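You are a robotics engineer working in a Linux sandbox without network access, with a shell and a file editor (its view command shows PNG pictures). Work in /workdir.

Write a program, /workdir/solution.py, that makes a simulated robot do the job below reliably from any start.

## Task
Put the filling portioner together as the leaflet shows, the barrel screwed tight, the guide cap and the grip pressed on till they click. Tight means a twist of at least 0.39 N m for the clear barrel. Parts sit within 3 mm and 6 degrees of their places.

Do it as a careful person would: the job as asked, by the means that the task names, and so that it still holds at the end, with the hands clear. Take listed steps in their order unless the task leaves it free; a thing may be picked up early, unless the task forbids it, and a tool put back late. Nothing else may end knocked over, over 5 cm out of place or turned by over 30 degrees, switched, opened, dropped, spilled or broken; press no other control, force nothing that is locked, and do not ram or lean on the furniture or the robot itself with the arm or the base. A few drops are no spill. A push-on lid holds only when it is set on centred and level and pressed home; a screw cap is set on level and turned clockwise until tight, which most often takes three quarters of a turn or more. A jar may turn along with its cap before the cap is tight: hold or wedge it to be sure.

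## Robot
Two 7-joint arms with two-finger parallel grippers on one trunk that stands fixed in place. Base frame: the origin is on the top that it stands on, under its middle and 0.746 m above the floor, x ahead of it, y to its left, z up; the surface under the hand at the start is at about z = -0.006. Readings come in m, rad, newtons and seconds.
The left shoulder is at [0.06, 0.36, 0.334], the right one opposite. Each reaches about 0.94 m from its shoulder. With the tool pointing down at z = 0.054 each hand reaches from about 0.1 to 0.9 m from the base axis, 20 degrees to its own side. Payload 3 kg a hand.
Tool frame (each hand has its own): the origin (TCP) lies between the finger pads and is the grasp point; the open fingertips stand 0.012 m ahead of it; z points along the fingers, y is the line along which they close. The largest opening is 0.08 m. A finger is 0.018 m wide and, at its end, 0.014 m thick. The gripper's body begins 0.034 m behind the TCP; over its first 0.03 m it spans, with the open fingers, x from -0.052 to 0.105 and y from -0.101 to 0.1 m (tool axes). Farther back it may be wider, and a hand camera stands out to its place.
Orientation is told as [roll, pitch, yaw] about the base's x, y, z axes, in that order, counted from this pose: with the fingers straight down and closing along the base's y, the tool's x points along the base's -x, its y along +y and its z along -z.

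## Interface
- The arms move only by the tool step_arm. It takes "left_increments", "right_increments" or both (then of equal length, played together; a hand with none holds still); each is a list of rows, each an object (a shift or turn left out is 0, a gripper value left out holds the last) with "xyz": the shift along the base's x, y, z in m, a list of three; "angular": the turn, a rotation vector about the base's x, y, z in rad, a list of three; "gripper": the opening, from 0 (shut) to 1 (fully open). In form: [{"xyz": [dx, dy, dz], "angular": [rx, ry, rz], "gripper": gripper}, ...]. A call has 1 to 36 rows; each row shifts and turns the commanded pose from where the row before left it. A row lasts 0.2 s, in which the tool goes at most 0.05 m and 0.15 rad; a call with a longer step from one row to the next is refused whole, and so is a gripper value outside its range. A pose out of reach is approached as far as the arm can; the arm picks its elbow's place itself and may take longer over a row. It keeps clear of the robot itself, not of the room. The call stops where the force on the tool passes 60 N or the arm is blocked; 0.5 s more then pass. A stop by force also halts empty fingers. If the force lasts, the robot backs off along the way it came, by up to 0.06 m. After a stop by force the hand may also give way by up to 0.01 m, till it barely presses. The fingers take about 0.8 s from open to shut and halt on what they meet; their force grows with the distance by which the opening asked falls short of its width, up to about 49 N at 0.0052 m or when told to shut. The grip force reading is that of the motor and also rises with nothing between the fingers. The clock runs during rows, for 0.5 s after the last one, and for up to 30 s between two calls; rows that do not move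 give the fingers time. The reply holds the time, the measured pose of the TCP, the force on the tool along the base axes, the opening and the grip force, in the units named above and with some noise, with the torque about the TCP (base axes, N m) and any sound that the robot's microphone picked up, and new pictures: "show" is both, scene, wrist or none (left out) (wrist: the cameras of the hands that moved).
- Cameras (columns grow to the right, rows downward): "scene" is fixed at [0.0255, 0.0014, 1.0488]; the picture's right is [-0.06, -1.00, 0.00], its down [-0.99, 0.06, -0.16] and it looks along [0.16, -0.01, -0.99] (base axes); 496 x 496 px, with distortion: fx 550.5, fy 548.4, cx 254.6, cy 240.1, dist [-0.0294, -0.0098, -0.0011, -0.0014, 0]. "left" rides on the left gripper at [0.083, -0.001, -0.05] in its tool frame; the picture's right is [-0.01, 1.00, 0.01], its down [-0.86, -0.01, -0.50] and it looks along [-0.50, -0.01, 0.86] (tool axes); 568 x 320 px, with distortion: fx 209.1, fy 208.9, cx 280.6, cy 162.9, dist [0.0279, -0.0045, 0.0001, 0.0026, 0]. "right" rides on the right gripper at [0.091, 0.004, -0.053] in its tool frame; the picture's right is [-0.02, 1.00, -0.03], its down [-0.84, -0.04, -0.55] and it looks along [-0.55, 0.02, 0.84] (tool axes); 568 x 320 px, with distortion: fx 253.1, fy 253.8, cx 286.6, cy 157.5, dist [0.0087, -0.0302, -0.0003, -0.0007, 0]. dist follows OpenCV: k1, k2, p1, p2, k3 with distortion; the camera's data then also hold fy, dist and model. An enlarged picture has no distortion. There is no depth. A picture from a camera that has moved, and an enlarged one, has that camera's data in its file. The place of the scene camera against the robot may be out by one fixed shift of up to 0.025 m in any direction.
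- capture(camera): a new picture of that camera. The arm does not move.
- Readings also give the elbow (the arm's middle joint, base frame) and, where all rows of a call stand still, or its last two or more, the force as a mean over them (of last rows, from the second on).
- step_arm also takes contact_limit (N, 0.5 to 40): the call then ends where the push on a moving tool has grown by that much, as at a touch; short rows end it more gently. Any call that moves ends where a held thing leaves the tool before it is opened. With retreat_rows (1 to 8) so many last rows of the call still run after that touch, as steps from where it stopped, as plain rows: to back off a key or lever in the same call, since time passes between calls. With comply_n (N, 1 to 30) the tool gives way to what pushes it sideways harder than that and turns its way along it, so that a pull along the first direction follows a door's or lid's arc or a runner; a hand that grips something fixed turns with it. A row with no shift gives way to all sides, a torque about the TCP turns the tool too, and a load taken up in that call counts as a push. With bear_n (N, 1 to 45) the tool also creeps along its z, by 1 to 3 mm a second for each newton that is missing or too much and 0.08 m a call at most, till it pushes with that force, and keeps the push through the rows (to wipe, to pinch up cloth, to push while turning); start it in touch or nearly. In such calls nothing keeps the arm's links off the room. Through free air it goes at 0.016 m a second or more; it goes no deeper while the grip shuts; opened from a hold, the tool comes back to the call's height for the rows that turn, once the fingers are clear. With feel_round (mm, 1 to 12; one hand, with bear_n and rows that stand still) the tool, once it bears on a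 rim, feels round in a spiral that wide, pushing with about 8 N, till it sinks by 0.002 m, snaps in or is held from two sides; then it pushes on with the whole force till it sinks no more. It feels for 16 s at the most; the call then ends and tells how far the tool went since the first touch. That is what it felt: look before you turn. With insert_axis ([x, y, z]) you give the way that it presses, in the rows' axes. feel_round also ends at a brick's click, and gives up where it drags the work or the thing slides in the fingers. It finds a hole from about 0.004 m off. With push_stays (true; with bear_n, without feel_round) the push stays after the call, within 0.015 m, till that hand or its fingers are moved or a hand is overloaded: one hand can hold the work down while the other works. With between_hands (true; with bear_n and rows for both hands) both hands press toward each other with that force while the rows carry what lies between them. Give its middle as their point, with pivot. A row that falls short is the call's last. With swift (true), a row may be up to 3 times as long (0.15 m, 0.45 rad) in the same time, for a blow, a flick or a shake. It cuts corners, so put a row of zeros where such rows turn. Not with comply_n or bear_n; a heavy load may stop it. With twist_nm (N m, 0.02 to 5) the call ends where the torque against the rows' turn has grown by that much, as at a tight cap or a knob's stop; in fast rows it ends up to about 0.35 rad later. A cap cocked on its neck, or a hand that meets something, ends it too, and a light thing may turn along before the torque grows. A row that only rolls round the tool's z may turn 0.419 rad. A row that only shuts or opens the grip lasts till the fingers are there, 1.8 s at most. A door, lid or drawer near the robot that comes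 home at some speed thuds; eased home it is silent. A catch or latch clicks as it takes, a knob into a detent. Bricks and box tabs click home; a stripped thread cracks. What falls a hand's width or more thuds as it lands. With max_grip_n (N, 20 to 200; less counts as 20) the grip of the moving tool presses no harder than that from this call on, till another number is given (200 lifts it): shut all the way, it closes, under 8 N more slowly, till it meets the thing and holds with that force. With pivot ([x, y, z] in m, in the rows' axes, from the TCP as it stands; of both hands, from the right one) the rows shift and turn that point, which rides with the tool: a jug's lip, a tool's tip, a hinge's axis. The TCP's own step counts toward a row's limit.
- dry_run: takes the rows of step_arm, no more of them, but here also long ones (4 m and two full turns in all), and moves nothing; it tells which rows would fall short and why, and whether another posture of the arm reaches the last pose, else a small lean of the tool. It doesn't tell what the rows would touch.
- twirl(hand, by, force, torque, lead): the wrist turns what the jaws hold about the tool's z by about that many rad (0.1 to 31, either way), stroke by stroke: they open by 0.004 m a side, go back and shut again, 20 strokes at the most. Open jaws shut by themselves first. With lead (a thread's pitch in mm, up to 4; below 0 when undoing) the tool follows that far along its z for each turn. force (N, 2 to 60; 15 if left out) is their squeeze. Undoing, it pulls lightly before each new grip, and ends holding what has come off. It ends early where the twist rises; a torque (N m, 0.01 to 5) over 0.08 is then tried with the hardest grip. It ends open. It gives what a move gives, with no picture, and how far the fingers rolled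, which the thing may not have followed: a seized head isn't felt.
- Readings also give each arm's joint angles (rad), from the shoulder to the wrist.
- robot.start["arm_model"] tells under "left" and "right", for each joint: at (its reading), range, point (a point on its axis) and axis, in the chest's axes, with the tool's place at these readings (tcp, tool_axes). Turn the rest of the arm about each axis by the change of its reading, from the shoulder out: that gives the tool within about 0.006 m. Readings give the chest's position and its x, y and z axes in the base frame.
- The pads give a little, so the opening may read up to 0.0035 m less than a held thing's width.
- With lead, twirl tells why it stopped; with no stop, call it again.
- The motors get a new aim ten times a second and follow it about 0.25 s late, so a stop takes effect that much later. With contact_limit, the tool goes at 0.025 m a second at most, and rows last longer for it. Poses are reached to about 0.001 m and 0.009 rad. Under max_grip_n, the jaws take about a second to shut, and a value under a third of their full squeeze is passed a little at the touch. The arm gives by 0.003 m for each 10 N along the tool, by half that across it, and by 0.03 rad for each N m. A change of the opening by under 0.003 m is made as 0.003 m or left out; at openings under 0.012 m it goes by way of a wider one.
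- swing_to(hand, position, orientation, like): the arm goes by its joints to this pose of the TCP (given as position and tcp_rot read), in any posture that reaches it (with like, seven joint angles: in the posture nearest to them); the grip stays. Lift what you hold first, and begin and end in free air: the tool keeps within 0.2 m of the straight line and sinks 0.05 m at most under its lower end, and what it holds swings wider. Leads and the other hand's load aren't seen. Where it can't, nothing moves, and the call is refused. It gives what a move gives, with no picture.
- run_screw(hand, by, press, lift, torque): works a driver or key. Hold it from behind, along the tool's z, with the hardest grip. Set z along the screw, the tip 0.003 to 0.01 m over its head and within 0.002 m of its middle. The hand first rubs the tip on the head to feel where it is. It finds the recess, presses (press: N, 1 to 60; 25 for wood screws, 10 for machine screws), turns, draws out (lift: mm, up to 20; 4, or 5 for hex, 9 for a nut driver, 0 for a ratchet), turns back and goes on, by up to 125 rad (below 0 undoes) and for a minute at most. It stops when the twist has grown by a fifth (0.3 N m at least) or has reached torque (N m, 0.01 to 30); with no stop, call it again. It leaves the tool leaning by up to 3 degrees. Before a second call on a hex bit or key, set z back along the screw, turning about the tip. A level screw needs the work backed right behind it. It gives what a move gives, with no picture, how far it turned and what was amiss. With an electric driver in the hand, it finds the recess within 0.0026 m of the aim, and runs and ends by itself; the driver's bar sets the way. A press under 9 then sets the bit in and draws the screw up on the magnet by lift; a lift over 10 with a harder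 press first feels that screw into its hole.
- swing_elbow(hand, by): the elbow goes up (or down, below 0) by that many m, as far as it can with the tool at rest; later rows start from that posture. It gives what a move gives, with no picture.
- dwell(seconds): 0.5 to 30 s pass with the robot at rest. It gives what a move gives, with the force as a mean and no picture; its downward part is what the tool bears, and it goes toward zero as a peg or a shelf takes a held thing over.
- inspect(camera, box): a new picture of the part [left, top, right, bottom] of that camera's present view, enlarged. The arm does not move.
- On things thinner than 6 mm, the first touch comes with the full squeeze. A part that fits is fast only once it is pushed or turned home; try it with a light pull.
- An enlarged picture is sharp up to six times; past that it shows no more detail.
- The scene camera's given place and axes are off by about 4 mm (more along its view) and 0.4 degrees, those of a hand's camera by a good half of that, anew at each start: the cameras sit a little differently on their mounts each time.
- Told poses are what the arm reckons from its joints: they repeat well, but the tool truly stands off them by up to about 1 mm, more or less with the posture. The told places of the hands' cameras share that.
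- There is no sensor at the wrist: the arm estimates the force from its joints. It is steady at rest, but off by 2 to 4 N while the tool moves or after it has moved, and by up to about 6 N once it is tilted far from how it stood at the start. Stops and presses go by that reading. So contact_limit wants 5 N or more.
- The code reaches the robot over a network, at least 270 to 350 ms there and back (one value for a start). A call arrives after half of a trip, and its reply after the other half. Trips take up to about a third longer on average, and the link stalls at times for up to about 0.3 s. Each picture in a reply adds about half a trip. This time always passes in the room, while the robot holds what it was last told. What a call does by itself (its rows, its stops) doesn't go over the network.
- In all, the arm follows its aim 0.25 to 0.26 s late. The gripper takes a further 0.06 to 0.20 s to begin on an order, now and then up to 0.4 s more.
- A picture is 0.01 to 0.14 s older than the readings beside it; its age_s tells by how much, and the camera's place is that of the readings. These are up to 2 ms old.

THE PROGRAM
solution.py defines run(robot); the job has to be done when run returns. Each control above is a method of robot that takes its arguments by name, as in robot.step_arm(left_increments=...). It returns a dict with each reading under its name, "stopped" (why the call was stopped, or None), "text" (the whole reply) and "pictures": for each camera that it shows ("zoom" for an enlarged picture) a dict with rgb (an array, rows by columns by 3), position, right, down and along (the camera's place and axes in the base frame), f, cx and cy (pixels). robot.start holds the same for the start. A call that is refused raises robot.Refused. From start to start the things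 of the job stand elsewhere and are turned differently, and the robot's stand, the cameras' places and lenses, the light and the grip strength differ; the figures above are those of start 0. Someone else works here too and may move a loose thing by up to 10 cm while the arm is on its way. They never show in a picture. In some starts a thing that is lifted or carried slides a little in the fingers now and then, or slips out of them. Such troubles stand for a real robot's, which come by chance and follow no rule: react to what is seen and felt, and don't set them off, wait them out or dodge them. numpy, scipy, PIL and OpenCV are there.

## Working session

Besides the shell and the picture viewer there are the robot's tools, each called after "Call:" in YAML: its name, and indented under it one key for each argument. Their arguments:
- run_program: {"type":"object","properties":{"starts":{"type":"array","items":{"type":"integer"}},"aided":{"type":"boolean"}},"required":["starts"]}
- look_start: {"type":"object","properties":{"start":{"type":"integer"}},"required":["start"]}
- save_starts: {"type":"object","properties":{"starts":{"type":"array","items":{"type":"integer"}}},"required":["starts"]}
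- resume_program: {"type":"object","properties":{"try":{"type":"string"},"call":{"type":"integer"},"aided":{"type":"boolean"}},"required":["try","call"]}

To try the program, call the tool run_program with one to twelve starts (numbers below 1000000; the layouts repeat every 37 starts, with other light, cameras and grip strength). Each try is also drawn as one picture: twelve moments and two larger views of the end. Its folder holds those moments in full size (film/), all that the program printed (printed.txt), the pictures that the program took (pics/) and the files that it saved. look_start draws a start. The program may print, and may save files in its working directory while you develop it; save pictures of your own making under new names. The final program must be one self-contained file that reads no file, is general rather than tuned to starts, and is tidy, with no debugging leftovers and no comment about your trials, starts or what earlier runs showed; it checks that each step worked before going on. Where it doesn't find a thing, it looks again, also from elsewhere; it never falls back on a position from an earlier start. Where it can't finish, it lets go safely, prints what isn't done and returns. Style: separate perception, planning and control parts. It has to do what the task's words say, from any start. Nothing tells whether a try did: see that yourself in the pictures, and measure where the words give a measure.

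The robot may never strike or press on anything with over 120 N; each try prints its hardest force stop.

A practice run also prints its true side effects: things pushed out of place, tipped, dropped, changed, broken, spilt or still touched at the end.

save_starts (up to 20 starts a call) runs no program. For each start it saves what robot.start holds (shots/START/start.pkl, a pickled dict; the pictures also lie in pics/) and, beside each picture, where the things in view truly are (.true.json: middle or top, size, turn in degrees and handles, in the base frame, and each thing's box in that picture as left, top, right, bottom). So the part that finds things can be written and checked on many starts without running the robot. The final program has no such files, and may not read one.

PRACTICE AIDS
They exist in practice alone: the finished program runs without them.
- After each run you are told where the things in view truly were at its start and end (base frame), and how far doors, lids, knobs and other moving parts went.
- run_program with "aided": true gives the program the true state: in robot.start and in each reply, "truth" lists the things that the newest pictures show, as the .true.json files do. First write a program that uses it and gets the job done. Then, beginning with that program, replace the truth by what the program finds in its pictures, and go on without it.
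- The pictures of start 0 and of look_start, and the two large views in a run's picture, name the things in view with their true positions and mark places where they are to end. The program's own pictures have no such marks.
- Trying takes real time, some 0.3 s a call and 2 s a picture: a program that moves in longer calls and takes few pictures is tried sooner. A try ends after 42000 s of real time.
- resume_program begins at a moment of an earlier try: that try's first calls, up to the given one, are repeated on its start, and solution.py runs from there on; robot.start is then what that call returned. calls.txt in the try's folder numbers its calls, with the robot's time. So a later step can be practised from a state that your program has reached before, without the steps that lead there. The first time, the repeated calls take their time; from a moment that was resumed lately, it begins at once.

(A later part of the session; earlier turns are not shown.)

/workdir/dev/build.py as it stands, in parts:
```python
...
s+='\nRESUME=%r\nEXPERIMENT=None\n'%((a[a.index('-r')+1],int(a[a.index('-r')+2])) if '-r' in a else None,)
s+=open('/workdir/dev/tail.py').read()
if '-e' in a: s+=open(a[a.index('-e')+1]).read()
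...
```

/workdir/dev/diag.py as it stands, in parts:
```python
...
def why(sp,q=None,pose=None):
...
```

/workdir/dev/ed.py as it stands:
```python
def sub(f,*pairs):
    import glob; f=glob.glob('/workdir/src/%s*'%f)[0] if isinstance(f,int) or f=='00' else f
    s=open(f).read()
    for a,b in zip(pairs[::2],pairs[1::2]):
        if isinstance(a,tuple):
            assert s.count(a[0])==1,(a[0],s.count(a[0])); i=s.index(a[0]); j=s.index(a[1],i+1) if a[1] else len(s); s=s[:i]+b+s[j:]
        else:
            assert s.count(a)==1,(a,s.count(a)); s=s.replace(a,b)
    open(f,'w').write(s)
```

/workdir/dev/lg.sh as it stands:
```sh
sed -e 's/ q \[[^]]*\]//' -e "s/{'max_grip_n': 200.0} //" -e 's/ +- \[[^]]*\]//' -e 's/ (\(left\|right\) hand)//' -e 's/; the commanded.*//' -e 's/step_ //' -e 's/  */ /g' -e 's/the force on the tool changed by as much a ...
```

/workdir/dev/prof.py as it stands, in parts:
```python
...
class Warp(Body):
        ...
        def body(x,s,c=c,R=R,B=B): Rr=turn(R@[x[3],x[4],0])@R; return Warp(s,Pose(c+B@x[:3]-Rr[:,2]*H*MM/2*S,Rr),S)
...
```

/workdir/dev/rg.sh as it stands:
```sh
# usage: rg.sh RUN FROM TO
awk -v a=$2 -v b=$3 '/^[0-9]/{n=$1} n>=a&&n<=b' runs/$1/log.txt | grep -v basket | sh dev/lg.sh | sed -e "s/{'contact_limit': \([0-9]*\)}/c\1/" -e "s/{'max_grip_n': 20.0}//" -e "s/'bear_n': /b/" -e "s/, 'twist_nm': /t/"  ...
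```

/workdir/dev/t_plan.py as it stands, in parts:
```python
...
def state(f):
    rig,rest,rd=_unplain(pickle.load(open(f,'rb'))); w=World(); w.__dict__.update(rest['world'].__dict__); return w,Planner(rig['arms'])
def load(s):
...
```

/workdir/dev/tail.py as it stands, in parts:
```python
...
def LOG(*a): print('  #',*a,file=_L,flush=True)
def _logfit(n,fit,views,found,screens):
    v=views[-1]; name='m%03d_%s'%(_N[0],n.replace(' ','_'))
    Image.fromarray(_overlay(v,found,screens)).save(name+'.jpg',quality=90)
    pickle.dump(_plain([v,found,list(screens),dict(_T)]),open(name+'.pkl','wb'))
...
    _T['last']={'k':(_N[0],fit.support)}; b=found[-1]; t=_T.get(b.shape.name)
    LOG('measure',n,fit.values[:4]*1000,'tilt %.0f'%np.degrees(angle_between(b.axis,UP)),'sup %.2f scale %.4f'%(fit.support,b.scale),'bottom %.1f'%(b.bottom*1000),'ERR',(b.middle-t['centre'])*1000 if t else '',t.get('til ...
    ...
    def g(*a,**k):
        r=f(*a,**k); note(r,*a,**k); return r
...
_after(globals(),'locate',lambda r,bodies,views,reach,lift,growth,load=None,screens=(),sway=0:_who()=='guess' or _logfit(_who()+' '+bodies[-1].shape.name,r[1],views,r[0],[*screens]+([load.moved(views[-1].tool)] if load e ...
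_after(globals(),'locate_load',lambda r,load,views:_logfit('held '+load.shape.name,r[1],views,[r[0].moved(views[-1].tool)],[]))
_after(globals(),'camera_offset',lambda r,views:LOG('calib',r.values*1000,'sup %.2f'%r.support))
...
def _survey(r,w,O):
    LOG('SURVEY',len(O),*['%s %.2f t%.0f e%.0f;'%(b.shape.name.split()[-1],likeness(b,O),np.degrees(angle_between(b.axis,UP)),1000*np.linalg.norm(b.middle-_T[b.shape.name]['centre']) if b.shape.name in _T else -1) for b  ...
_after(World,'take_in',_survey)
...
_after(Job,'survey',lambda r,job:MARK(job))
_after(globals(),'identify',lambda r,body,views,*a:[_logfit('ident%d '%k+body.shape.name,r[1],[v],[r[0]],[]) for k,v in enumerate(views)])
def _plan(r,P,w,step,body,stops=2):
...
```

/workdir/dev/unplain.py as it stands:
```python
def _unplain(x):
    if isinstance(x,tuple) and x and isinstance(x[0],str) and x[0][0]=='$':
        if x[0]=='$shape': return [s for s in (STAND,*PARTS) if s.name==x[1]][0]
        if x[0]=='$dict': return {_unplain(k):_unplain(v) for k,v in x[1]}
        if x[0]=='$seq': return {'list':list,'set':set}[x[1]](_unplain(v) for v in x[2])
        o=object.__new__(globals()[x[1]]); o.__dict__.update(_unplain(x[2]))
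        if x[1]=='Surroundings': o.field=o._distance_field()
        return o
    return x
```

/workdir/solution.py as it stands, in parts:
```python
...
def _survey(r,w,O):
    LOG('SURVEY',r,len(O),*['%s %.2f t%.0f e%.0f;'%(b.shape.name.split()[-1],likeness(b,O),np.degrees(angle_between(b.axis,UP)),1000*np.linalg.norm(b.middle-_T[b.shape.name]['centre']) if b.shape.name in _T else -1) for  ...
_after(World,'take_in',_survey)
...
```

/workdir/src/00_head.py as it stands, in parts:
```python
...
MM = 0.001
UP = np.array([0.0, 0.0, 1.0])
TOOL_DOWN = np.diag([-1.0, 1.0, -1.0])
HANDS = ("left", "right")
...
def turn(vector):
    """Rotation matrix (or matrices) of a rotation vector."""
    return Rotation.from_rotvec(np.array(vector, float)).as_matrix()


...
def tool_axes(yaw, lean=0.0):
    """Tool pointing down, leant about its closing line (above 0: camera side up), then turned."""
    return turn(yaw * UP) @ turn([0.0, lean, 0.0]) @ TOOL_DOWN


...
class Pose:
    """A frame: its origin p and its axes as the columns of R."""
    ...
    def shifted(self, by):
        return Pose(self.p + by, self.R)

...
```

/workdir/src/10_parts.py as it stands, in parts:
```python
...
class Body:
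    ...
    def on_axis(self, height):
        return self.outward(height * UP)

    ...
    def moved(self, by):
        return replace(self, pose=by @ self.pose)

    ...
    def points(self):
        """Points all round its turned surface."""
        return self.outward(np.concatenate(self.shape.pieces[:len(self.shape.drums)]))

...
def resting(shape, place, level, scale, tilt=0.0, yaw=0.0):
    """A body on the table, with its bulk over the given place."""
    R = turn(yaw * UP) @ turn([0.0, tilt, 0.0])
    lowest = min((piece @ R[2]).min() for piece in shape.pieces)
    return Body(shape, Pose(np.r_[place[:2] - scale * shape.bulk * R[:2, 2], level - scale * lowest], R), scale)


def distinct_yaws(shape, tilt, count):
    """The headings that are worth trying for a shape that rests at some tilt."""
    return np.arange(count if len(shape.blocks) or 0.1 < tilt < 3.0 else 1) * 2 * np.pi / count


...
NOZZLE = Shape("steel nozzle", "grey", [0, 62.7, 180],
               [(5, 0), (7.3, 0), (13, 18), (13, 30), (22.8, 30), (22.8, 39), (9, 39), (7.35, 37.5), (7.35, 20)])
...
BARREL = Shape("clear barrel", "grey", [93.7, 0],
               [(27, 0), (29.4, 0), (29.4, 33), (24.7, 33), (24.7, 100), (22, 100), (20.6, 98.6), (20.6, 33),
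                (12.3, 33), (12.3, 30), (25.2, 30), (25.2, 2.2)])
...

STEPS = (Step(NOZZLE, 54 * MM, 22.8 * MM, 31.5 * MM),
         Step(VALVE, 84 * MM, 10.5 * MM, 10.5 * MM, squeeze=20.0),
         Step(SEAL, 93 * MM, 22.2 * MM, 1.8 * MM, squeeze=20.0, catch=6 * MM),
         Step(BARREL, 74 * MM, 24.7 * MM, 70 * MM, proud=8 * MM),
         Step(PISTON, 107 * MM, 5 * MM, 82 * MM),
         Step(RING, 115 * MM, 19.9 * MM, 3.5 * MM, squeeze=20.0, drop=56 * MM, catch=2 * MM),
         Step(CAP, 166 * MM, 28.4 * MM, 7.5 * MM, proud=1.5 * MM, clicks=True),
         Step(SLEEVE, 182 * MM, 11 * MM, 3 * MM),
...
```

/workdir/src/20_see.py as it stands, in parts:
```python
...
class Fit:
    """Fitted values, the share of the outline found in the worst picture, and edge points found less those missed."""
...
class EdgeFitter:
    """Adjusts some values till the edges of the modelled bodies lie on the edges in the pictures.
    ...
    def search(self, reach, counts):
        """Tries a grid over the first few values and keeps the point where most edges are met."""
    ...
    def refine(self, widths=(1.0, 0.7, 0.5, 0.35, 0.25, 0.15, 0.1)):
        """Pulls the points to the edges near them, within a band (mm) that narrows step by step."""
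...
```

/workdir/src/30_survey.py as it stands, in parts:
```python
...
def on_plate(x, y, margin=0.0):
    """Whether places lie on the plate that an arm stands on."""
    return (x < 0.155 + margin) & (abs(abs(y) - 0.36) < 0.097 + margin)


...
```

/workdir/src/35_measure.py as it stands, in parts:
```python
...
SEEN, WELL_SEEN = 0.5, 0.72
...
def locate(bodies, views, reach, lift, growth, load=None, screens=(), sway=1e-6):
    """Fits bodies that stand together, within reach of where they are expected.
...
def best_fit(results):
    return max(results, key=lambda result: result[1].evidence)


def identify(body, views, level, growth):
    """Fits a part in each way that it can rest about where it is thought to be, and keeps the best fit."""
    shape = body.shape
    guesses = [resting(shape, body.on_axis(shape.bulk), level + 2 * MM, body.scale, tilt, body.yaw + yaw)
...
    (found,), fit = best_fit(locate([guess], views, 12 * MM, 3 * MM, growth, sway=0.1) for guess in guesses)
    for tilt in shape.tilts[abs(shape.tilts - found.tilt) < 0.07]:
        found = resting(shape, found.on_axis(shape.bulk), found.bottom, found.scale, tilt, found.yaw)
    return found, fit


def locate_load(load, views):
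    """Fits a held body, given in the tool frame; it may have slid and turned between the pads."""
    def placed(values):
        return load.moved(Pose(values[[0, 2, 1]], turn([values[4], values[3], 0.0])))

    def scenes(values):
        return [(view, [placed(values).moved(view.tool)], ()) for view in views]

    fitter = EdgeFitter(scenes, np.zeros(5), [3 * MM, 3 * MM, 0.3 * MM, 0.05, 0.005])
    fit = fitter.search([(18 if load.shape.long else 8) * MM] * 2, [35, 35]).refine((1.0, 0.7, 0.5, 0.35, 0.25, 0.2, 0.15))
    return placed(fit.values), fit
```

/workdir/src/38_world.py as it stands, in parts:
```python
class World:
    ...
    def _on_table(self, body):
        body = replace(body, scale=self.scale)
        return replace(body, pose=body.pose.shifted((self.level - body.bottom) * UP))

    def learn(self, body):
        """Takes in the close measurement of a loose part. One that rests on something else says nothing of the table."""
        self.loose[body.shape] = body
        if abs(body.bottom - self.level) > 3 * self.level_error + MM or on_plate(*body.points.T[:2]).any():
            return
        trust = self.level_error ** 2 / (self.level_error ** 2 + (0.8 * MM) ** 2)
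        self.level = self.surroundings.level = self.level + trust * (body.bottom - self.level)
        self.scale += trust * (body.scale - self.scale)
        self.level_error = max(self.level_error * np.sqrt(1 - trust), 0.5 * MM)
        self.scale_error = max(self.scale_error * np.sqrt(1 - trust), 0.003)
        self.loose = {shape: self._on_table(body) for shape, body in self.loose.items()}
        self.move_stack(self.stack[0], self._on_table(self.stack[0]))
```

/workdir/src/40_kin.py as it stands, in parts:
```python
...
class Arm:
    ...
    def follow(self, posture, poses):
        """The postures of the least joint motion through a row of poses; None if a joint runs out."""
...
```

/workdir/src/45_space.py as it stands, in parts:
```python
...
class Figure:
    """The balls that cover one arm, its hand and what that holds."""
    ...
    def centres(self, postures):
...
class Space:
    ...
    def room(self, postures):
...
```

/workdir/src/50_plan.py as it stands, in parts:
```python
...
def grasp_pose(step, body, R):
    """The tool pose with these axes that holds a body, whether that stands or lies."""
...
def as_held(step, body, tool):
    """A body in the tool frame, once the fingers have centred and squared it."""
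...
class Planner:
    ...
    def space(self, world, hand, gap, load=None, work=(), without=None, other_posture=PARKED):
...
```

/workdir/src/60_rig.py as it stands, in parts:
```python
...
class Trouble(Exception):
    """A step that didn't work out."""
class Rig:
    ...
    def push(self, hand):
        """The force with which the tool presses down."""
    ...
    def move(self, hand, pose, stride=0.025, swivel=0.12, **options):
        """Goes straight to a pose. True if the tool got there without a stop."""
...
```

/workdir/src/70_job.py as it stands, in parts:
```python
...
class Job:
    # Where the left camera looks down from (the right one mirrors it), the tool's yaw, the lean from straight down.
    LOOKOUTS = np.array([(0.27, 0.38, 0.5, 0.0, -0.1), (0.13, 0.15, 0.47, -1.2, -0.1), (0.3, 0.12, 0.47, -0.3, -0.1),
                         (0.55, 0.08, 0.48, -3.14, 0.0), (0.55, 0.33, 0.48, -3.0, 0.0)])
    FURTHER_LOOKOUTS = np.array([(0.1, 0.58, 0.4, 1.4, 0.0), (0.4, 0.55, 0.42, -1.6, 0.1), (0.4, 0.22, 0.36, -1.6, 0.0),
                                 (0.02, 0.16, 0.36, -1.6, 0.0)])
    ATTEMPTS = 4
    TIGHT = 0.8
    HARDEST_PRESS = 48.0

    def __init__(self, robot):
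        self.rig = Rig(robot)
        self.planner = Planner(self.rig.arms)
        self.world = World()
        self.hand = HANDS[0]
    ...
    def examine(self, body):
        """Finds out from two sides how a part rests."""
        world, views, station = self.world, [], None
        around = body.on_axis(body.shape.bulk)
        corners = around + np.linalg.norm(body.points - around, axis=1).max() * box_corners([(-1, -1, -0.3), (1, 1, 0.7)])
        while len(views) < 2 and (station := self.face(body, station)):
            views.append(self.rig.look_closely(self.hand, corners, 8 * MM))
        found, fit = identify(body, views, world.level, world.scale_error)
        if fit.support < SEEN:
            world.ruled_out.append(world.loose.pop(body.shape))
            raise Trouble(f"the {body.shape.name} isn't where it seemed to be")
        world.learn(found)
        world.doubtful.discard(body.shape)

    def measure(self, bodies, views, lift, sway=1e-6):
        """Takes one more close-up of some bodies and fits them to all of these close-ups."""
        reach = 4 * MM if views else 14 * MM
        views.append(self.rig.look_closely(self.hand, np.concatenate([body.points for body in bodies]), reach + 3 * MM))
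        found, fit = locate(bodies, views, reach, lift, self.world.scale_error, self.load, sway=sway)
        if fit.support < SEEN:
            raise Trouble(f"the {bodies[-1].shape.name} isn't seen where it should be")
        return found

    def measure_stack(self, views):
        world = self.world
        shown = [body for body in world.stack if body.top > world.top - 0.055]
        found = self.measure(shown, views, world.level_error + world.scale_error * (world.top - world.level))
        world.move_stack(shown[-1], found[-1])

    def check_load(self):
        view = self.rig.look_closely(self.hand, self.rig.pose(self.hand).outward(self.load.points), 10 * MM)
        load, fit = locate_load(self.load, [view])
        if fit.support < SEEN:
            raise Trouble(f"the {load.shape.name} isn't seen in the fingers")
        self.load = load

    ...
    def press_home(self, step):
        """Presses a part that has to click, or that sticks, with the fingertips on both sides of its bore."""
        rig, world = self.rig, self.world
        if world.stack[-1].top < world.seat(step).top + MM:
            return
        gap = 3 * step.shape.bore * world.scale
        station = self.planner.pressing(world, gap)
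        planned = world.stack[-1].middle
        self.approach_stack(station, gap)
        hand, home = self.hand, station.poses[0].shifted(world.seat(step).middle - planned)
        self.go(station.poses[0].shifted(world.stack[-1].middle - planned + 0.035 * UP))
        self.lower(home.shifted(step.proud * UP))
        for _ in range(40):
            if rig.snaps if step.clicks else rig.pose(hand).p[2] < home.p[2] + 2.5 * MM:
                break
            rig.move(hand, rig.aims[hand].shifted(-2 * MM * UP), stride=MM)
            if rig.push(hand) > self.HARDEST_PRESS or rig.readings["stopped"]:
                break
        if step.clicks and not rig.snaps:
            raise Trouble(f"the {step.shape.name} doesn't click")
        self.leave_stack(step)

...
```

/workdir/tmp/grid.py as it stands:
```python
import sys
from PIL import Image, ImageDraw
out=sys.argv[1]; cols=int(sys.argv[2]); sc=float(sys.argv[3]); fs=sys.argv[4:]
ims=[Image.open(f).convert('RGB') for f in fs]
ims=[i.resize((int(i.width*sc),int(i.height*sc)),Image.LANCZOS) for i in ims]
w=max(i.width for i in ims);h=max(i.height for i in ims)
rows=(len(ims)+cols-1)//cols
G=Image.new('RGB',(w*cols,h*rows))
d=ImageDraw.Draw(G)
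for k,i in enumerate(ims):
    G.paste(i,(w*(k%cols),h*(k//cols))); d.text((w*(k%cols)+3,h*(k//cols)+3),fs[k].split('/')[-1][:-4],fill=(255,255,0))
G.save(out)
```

```bash
cd /workdir && cat > tmp/e.py <<'EOF'
exec(open('dev/ed.py').read())
sub(70,'''            if rig.push(hand) > self.HARDEST_PRESS or rig.readings["stopped"]:
                break
            rig.move(hand, rig.aims[hand].shifted(-2 * MM * UP), stride=MM)
''','''            rig.move(hand, rig.aims[hand].shifted(-2 * MM * UP), stride=MM)
            if rig.push(hand) > self.HARDEST_PRESS or rig.readings["stopped"]:
                break
''')
sub('dev/tail.py',"    b=found[-1]; t=_T.get","    if n.startswith('seat') and _T.get('last',{}).get('k')==(_N[0],fit.support): return\n    _T['last']={'k':(_N[0],fit.support)}; b=found[-1]; t=_T.get","LOG('SURVEY',r,len(O)","LOG('SURVEY',len(O)")
EOF
python3 tmp/e.py; sh dev/rg.sh 032_start8 49 63 150; for n in 117 233 382 459 510 563; do sh dev/rg.sh 032_start8 $((n-2)) $n 170 | grep -v TROUBLE; done;  sh dev/rg.sh 032_start26 49 52 250
```

```text
49 r 113.6 [179.7 235.2 145.1] [ 0. -0.2 1.83] F [-0.4,1.0,-0.9] T -0.04 gap 63.9 0.2 
 # measure loose steel nozzle [ 0.12 -1.48 -0.46 -0.88] tilt 0 sup 0.95 scale 1.0479 bottom -4.4 ERR [-0.56 -2.21 0.99] 0
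51 r 115.6 [176.2 247.4 76.6] [ 0. -0.2 1.83] F [2.1,0.9,-0.5] T 0.05 gap 63.9 0.1 
 # measure loose steel nozzle [-0.4 1.44 -2.19 12.4 ] tilt 0 sup 0.91 scale 1.0609 bottom -6.9 ERR [-0.96 -0.76 -1.2 ] 0
53 r 118.7 c10 [173.8 255.1 40.8] [ 0. -0.2 1.83] F [1.0,0.0,1.4] T -0.02 gap 63.9 0.0 
54 r 120.4 [173.9 255.1 40.6] [ 0. -0.2 1.83] F [0.9,0.1,1.4] T -0.02 gap 46.9 29.4 
55 r 122.2 [179.4 234.7 145.9] [ 0. -0.2 1.83] F [0.9,-0.3,-3.9] T 0.01 gap 46.9 29.9 
56 swing r 127.0 dq 0.03 [259.2 -80.7 202.6] [-0. -0.21 -2.09] F [-0.7,0.2,-2.6] T 0.01 gap 46.5 28.6 
 # measure held steel nozzle [-2.41 6.84 -0.2 26.23] tilt 1 sup 0.42 scale 1.0609 bottom 148.7 ERR [-3.39 -3.05 -0.5 ] 6
 # TROUBLE 57 the steel nozzle isn't seen in the fingers ['fetch','seat','insert','check_load']
58 dwell r 129.4 {'seconds': 1.0} [259.3 -80.6 202.6] [-0. -0.21 -2.09] F [-0.8,0.5,-2.6] T -0.03 gap 46.5 28.1 
59 dwell r 131.2 {'seconds': 1.0} [259.3 -80.6 202.6] [-0. -0.21 -2.09] F [-0.6,0.4,-2.5] T -0.03 gap 46.5 28.6 
60 r 132.2 [259.3 -80.6 202.6] [-0. -0.21 -2.09] F [-0.8,0.6,-2.6] T 0.0 gap 46.5 29.0 
61 swing r 137.9 dq 0.00 [388.5 77.7 116.6] [ 0. -0.2 0.79] F [0.5,0.6,-1.6] T -0.12 gap 46.5 28.8 
 # measure held steel nozzle [ 1.26 3.12 0.03 76.96] tilt 4 sup 0.44 scale 1.0609 bottom 65.1 ERR [-1.61 -0.23 1.36] 7
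 # TROUBLE 62 the steel nozzle isn't seen in the fingers ['persist','recover','set_down','check_load']
63 r 139.9 [397.6 87.4 53.7] [ 0. -0.2 0.79] F [0.0,-2.0,-1.7] T 0.06 gap 46.5 28.9 
115 l 250.1 [396.5 85.7 38.7] [ 0. -0. -0.52] F [1.5,1.2,1.4] T 0.14 gap 48.3 29.8 
116 l 251.9 [396. 85.7 144. ] [ 0. -0. -0.52] F [2.0,-0.4,-1.5] T 0.08 gap 48.3 30.1 
117 swing l 253.3 dq 0.44 [357.5 14.2 163.1] [ 0. -0. -0.82] F [0.6,1.6,-0.4] T 0.06 gap 0.0 21.2 heard: thud stopped: the held thing left the tool
 # MOVED steel nozzle [0.389,0.066,0.018] [0.378,0.048,0.01] 63
231 l 480.6 [369.6 211.2 21.6] [-0. 0.4 -0.12] F [1.3,0.6,2.1] T 0.28 gap 52.7 30.0 
232 l 482.5 [410.4 204.4 118.8] [-0. 0.4 -0.12] F [1.6,0.2,-1.4] T 0.08 gap 52.7 29.8 
233 swing l 485.2 dq 0.06 [399.8 254.4 178.4] [-0.62 0.27 -1.29] F [0.6,1.3,3.1] T 0.27 gap 0.0 0.7 stopped: the held thing left the tool
 # MOVED clear barrel [0.28,0.121,0.024] [0.276,0.117,0.024] 94
380 l 828.1 c10 [ 247.8 -360.7 95.3] [0. 0.4 0. ] F [0.8,0.4,2.5] T 0.22 gap 26.7 0.0 
381 l 829.3 [ 247.3 -360.7 95.4] [0. 0.4 0. ] F [0.6,0.6,2.2] T 0.23 gap 10.8 29.6 
 # MOVED piston [0.247,-0.361,0.051] [0.253,-0.361,0.051] 0
382 l 830.9 [ 276.8 -360.4 165.4] [0. 0.4 0. ] F [0.8,0.9,-0.1] T 0.09 gap 0.0 23.7 stopped in row 4: the held thing left the tool
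457 r 983.6  [ 59.2 -512.9 12.9] [-0. 0.9 -1.57] F [-0.8,0.3,0.6] T -0.16 gap 40.9 17.5 
458 r 985.4 [ 58.4 -594.3 79. ] [ 0. 0.9 -1.57] F [-0.8,1.9,0.2] T -0.26 gap 40.9 18.0 
459 swing r 987.2 dq 0.27 [ 92. -622. 222.1] [-0.01 0.88 -1.45] F [-1.8,2.3,-1.0] T -0.2 gap 23.0 0.1 heard: thud stopped: the held thing left the tool
508 r 1087.4 c10 [ 88.9 -671.6 11.5] [ 0. -0.2 1.57] F [0.0,0.5,1.7] T -0.07 gap 58.0 0.0 
509 r 1089.0  [ 88.9 -671.6 12.5] [ 0. -0.2 1.57] F [-0.3,2.1,5.2] T 0.01 gap 40.7 17.3 
510 r 1090.3 [ 88.3 -679.5 53.2] [ 0. -0.2 1.57] F [-0.7,-0.4,-2.3] T -0.07 gap 18.9 0.0 stopped in row 3: the held thing left the tool
561 r 1193.4 c10 [ 87.5 -671.3 10.7] [ 0. 0.2 -1.57] F [0.9,0.7,0.9] T 0.05 gap 58.9 0.0 
562 r 1195.2  [ 87.8 -671.3 12. ] [ 0. 0.2 -1.57] F [1.2,1.3,4.8] T -0.06 gap 40.9 16.6 
 # MOVED blue piston ring [0.087,-0.672,-0.001] [0.077,-0.684,-0.001] 179
563 r 1196.9 [ 88. -686.6 87.6] [ 0. 0.2 -1.57] F [-0.9,0.7,-0.8] T -0.21 gap 16.3 0.1 stopped in row 4: the held thing left the tool
49 r 118.1 [ 167.2 -484.9 74.1] [ 0. -0.59 2.35] F [1.5,0.7,0.6] T 0.24 gap 65.0 0.0 
 # measure loose steel nozzle [ 1.83 -1.79 1.78 -15.22] tilt 0 sup 0.90 scale 1.0541 bottom -1.9 ERR [ 0.32 -1.11 0.68] 0
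51 r 120.0 c10 [ 166. -483.6 70.3] [ 0. -0.59 2.35] F [1.0,2.9,-0.3] T 0.32 gap 65.0 0.0 right hand out of reach,approached as far as the arm can: row 2 (row 2: the arm would meet the robot's body; short by 0.005 m and 0.0 rad) 
52 r 121.0 c10 [ 166. -483.7 70.2] [ 0. -0.59 2.35] F [1.1,2.8,-0.2] T 0.32 gap 65.0 0.1 right hand out of reach,approached as far as the arm can: row 1 (row 1: the arm would meet the robot's body; short by 0.005 m and 0.0 rad) 
 # TROUBLE 52 the right hand was held up ['persist','fetch','pick','go']
```

```bash
cd /workdir && python3 tmp/grid.py tmp/a.png 4 0.6 runs/032_start8/m057*.jpg runs/032_start8/m062*.jpg runs/032_start8/m608*.jpg runs/032_start26/m377*.jpg; grep -E "ident0" runs/032_start8/log.txt | cut -c1-150; sh dev/rg.sh 032_start26 374 377 150
```

```text
  # measure ident0 steel nozzle [-0.24 -0.57 -4.91 12.02] tilt 0 sup 0.75 scale 1.0614 bottom -7.2 ERR [-0.94  0.2  -1.51] 0
  # measure ident0 steel nozzle [-1.75  3.79 -2.9   3.56] tilt 63 sup 0.74 scale 1.0632 bottom -7.4 ERR [-1.29  0.05 -0.93] 63
  # measure ident0 clear barrel [-0.06  0.36 -3.11 -1.8 ] tilt 94 sup 0.64 scale 1.0617 bottom -7.5 ERR [-0.27  0.15 -1.53] 94
  # measure ident0 clear barrel [-0.02 -0.21 -2.65 -0.32] tilt 0 sup 0.70 scale 1.0627 bottom -7.2 ERR [-1.01 -0.21 -1.1 ] 0
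  # measure ident0 piston [ 2.46  2.64 -0.94  2.07] tilt 0 sup 0.69 scale 1.0677 bottom -5.7 ERR [0.79 0.34 0.42] 0
  # measure ident0 blue piston ring [ 4.55 -1.22 -1.96  0.98] tilt 0 sup 0.97 scale 1.0681 bottom -6.0 ERR [ 0.9   0.67 -0.21] 180
  # measure ident0 blue piston ring [ 5.96 -0.98 -1.71  0.87] tilt 0 sup 0.99 scale 1.0701 bottom -6.0 ERR [ 1.3   0.02 -0.22] 180
  # measure ident0 blue piston ring [ 1.74 -0.84 -1.08 -3.45] tilt 0 sup 0.40 scale 1.0661 bottom -5.5 ERR [-1.85  0.83  0.33] 180
375 swing l 747.5 dq 0.05 [224.8 -52.3 366.9] [ 0. 0. -1.31] F [0.8,-0.7,-0.7] T 0.02 gap 56.0 0.2 
376 l 749.0 [225. -52.1 367. ] [-0. -0. -1.31] F [0.5,-0.7,0.2] T 0.09 gap 0.0 43.8 
 # measure stack red piston grip [ 0.05 -0.63 -1.65 -1.73] tilt 0 sup 0.48 scale 1.0635 bottom 214.0 ERR [-0.02 -0.22 1.04] 0
 # TROUBLE 377 the red piston grip isn't seen where it should be ['press_home','approach_stack','measure_stack','measure']
```

View /workdir/tmp/a.png

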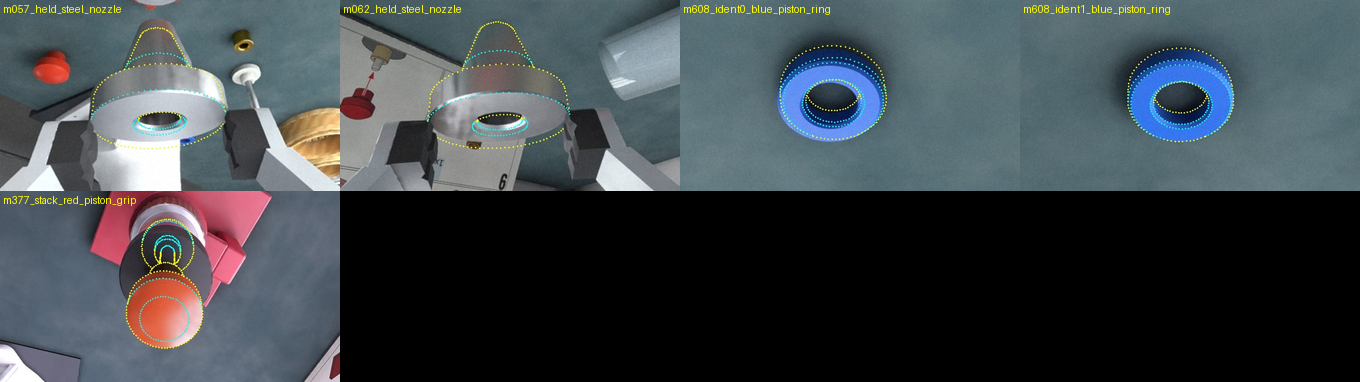

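```bash
cd /workdir && cat > tmp/e.py <<'EOF'
exec(open('dev/ed.py').read())
sub(35,('def identify(',None),'''def identify(body, views, level, growth):
    """Tries each way that a part can rest about where it is thought to be. Returns the best body and its support."""
    shape = body.shape
    guesses = [resting(shape, body.on_axis(shape.bulk), level + 2 * MM, body.scale, tilt, body.yaw + yaw)
               for tilt in shape.tilts for yaw in distinct_yaws(shape, tilt, 24)]
    results = max(([locate([guess], [view], 12 * MM, 3 * MM, growth, sway=0.1) for view in views] for guess in guesses),
                  key=lambda results: sum(fit.evidence for _, fit in results))
    (found,), _ = locate(best_fit(results)[0], views, 4 * MM, 3 * MM, growth)
    for tilt in shape.tilts[abs(shape.tilts - found.tilt) < 0.07]:
        found = resting(shape, found.on_axis(shape.bulk), found.bottom, found.scale, tilt, found.yaw)
    return found, min(fit.support for _, fit in results)


def locate_load(load, view):
    """Fits a held body, given in the tool frame; it may have slid and turned between the pads."""
    def placed(values):
        return load.moved(Pose(values[[0, 2, 1]], turn([values[4], values[3], 0.0])))

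    def scenes(values):
        return [(view, [placed(values).moved(view.tool)], ())]

    def fitted(pitch, roll):
        fitter = EdgeFitter(scenes, [0, 0, 0, pitch, roll], [3 * MM, 3 * MM, 0.4 * MM, 0.05, 0.02])
        fitter.search([(18 if load.shape.long else 10) * MM] * 2, [35, 35])
        fit = fitter.refine((1.0, 0.7, 0.5, 0.35, 0.25, 0.2, 0.15))
        return placed(fit.values), fit

    result = fitted(0.0, 0.0)
    if result[1].support > WELL_SEEN:
        return result
    return best_fit(fitted(pitch, roll) for pitch in (0.0, 0.17, -0.17, 0.35, -0.35) for roll in (0.0, 0.1, -0.1))
''')
sub(38,('    def learn(self','        trust ='),'''    def _rests_on_table(self, body):
        return abs(body.bottom - self.level) < 3 * self.level_error + MM and not on_plate(*body.points.T[:2]).any()

    def confirm(self, body):
        self.loose[body.shape] = self._on_table(body) if self._rests_on_table(body) else body
        self.doubtful.discard(body.shape)

    def learn(self, body):
        """Takes in the close measurement of a loose part. One that rests on something else says nothing of the table."""
        self.loose[body.shape] = body
        if not self._rests_on_table(body):
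            return
''')
sub(10,'22.8 * MM, 31.5 * MM)','22.8 * MM, 28.5 * MM, drop=2 * MM)','10.5 * MM, 10.5 * MM, squeeze=20.0)','10.5 * MM, 7.5 * MM, squeeze=20.0, drop=2 * MM)',
'3.5 * MM, squeeze=20.0, drop=56 * MM, catch=2 * MM','1.8 * MM, squeeze=20.0, drop=57.5 * MM','28.4 * MM, 7.5 * MM','28.4 * MM, 3 * MM')
sub(70,'ATTEMPTS = 4','ATTEMPTS = 10',
('        found, fit = identify','    def measure('),'''        found, support = identify(body, views, world.level, world.scale_error) if views else (body, 0.0)
        if support < SEEN:
            world.ruled_out.append(world.loose.pop(body.shape))
            raise Trouble(f"the {body.shape.name} isn't where it seemed to be")
        world.confirm(found)

''',
'views, lift, sway=1e-6):','views, lift, sway=1e-6, screens=()):','self.load, sway=sway)','self.load, screens, sway)',
'''        shown = [body for body in world.stack if body.top > world.top - 0.055]
        found = self.measure(shown, views, world.level_error + world.scale_error * (world.top - world.level))
''','''        cut, lift = world.top - 0.058 * world.scale, world.level_error + world.scale_error * (world.top - world.level)
        shown = [body for body in world.stack if body.top > cut]
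        screens = [body for body in world.stack if body.top <= cut and body.shape is not BARREL]
        found = self.measure(shown, views, lift, screens=screens)
''','locate_load(self.load, [view])','locate_load(self.load, view)')
sub('dev/tail.py',"lambda r,load,views:_logfit('held '+load.shape.name,r[1],views,[r[0].moved(views[-1].tool)],[])","lambda r,load,v:_logfit('held '+load.shape.name,r[1],[v],[r[0].moved(v.tool)],[])",
"body.shape.name,r[1],[v],[r[0]],[])","body.shape.name,Fit(np.zeros(4),r[1],0),[v],[r[0]],[])")
EOF
python3 tmp/e.py
cat > tmp/t.py <<'EOF'
exec(open('/workdir/dev/diag.py').read())
import re
for n in ('057','062'):
    v,found,scr,T=_unplain(pickle.load(open(glob.glob('runs/032_start8/m%s*.pkl'%n)[0],'rb')))
    b=found[0]; tool=v.tool; load=as_held(replace(STEPS[0],tip=.0315),resting(NOZZLE,np.zeros(3),0,b.scale),grasp_pose(replace(STEPS[0],tip=.0315),resting(NOZZLE,np.zeros(3),0,b.scale),tool_axes(0,-.2)))
    t0=time.time(); l,fit=locate_load(load,v); print(fit,np.degrees(l.moved(tool).tilt),(l.moved(tool).middle-T['steel nozzle']['centre'])*1000,time.time()-t0)
w,P=state(sorted(glob.glob('runs/032_start26/state4?.pkl'))[-1])
l=[x for x in open('runs/032_start26/log.txt') if x.startswith('51 ')][0]; q0=np.array(re.search(r'q \[(.*?)\]',l)[1].split(),float)
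sp=P.space(w,'right',.065,without=NOZZLE); pose=Pose(np.array([.166,-.4836,.0703]),tool_axes(2.35,-.59)); q=sp.arm.follow(q0,[pose])[0]; print(q,why(sp,q),sp.room(q[None]))
F=sp.figure; c=F.centres([q])[0]; g=cdist(c,F.base[:,:3])-F.base[:,3]-F.radii[:,None]
print([(k+1,round(g[F.link==k].min()*1000)) for k in range(2,7)]); up=F.link<2; g=cdist(c,c[up])-F.radii[up]-F.radii[:,None]; print([(k+1,round(g[F.link==k].min()*1000)) for k in range(3,7)])
EOF
python3 tmp/t.py
```

```text
Fit(values=array([-0.   ,  0.006, -0.   ,  0.128,  0.001]), support=np.float64(0.9865771812080537), evidence=np.float64(118.42214198006579)) 7.011472274897708 [-0.687  1.244  0.284] 1.4515902996063232
Fit(values=array([-0.   ,  0.006, -0.   ,  0.127,  0.001]), support=np.float64(0.9205298013245033), evidence=np.float64(90.13637147547871)) 7.410907988525018 [-0.968  0.145 -0.873] 1.5128092765808105
[ 0.427 -0.377 -1.523  3.013 -0.63   0.894 -2.741] [(10, 'clut', 'cam')] (array([0.059]), array([0.01]))
[(3, 306), (4, 355), (5, 139), (6, 155), (7, 65)]
[(4, 54), (5, 6), (6, 32), (7, 88)]
```

```bash
cd /workdir && cat > tmp/e.py <<'EOF'
exec(open('dev/ed.py').read())
sub(35,'def fitted(pitch, roll):','def fitted(pitch):','pitch, roll], [3 * MM, 3 * MM, 0.4 * MM, 0.05, 0.02])','pitch, 0], [3 * MM, 3 * MM, 0.3 * MM, 0.05, 0.007])',
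'fitted(0.0, 0.0)','fitted(0.0)','best_fit(fitted(pitch, roll) for pitch in (0.0, 0.17, -0.17, 0.35, -0.35) for roll in (0.0, 0.1, -0.1))','best_fit(map(fitted, np.linspace(-0.6, 0.6, 13)))')
EOF
python3 tmp/e.py; cat > tmp/t.py <<'EOF'
exec(open('/workdir/dev/diag.py').read())
import re
w,P=load(14); out=[]
FF={h:Figure(P.arms[h],.06) for h in HANDS}
for f in glob.glob('runs/0[23]*/log.txt'):
    for l in open(f):
        m=re.match(r'(\d+) (\S+) ([lr]) .*?\[(.*?)\] \[(.*?)\] F .* q \[(.*?)\]',l)
        if not m: continue
        q=np.array(m[6].split(),float)
        if q[3]<2.75: continue
        h='left' if m[3]=='l' else 'right'; F=FF[h]
        pose=Pose(np.array(m[4].split(),float)/1000,Rotation.from_euler('xyz',np.array(m[5].split(),float)).as_matrix()@TOOL_DOWN)
        p=F.arm.follow(q,[pose])
        if p is None: continue
        c=F.centres(p)[0]; up=F.link<2; g=cdist(c,c[up])-F.radii[up]-F.radii[:,None]
        out.append((round(g[F.link==4].min()*1000),round(g[F.link>4].min()*1000),round(p[0,3],2).item(),m[2],'BODY' if "robot's body" in l else '',f[5:-8]))
print(*sorted(out)[:14],sep='\n'); print(*sorted(out,key=lambda o:o[1])[:8],sep='\n')
EOF
python3 tmp/t.py
```

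```text
(-3, 56, 2.96, 'step_', '', '030_start6')
(2, 56, 2.96, 'step_', '', '030_start6')
(4, 54, 2.97, 'step_', '', '030_start6')
(4, 56, 2.96, 'step_', '', '030_start6')
(5, 32, 3.01, 'dwell', '', '032_start26')
(5, 32, 3.01, 'step_', '', '032_start26')
(5, 32, 3.01, 'step_', 'BODY', '032_start26')
(5, 32, 3.01, 'step_', 'BODY', '032_start26')
(5, 34, 3.01, 'step_', '', '032_start26')
(7, 48, 2.98, 'step_', '', '030_start6')
(19, 93, 2.81, 'step_', '', '032_start26')
(19, 93, 2.82, 'swing', '', '032_start26')
(22, 61, 2.94, 'step_', 'BODY', '030_start26')
(22, 62, 2.94, 'dwell', '', '030_start26')
(5, 32, 3.01, 'step_', 'BODY', '032_start26')
(5, 32, 3.01, 'step_', 'BODY', '032_start26')
(5, 32, 3.01, 'dwell', '', '032_start26')
(5, 32, 3.01, 'step_', '', '032_start26')
(76, 33, 2.94, 'step_', '', '032_start26')
(76, 33, 2.94, 'step_', '', '032_start26')
(5, 34, 3.01, 'step_', '', '032_start26')
(73, 46, 2.96, 'swing', '', '030_start26')
```

```bash
cd /workdir && ls && wc -l src/*.py
```

```text
data
dev
old
pics
runs
shots
solution.py
src
start0
tmp
   86 src/00_head.py
  232 src/10_parts.py
  168 src/20_see.py
  275 src/30_survey.py
   77 src/35_measure.py
   81 src/38_world.py
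  106 src/40_kin.py
  166 src/45_space.py
  269 src/50_plan.py
  128 src/60_rig.py
  437 src/70_job.py
 2025 total
```

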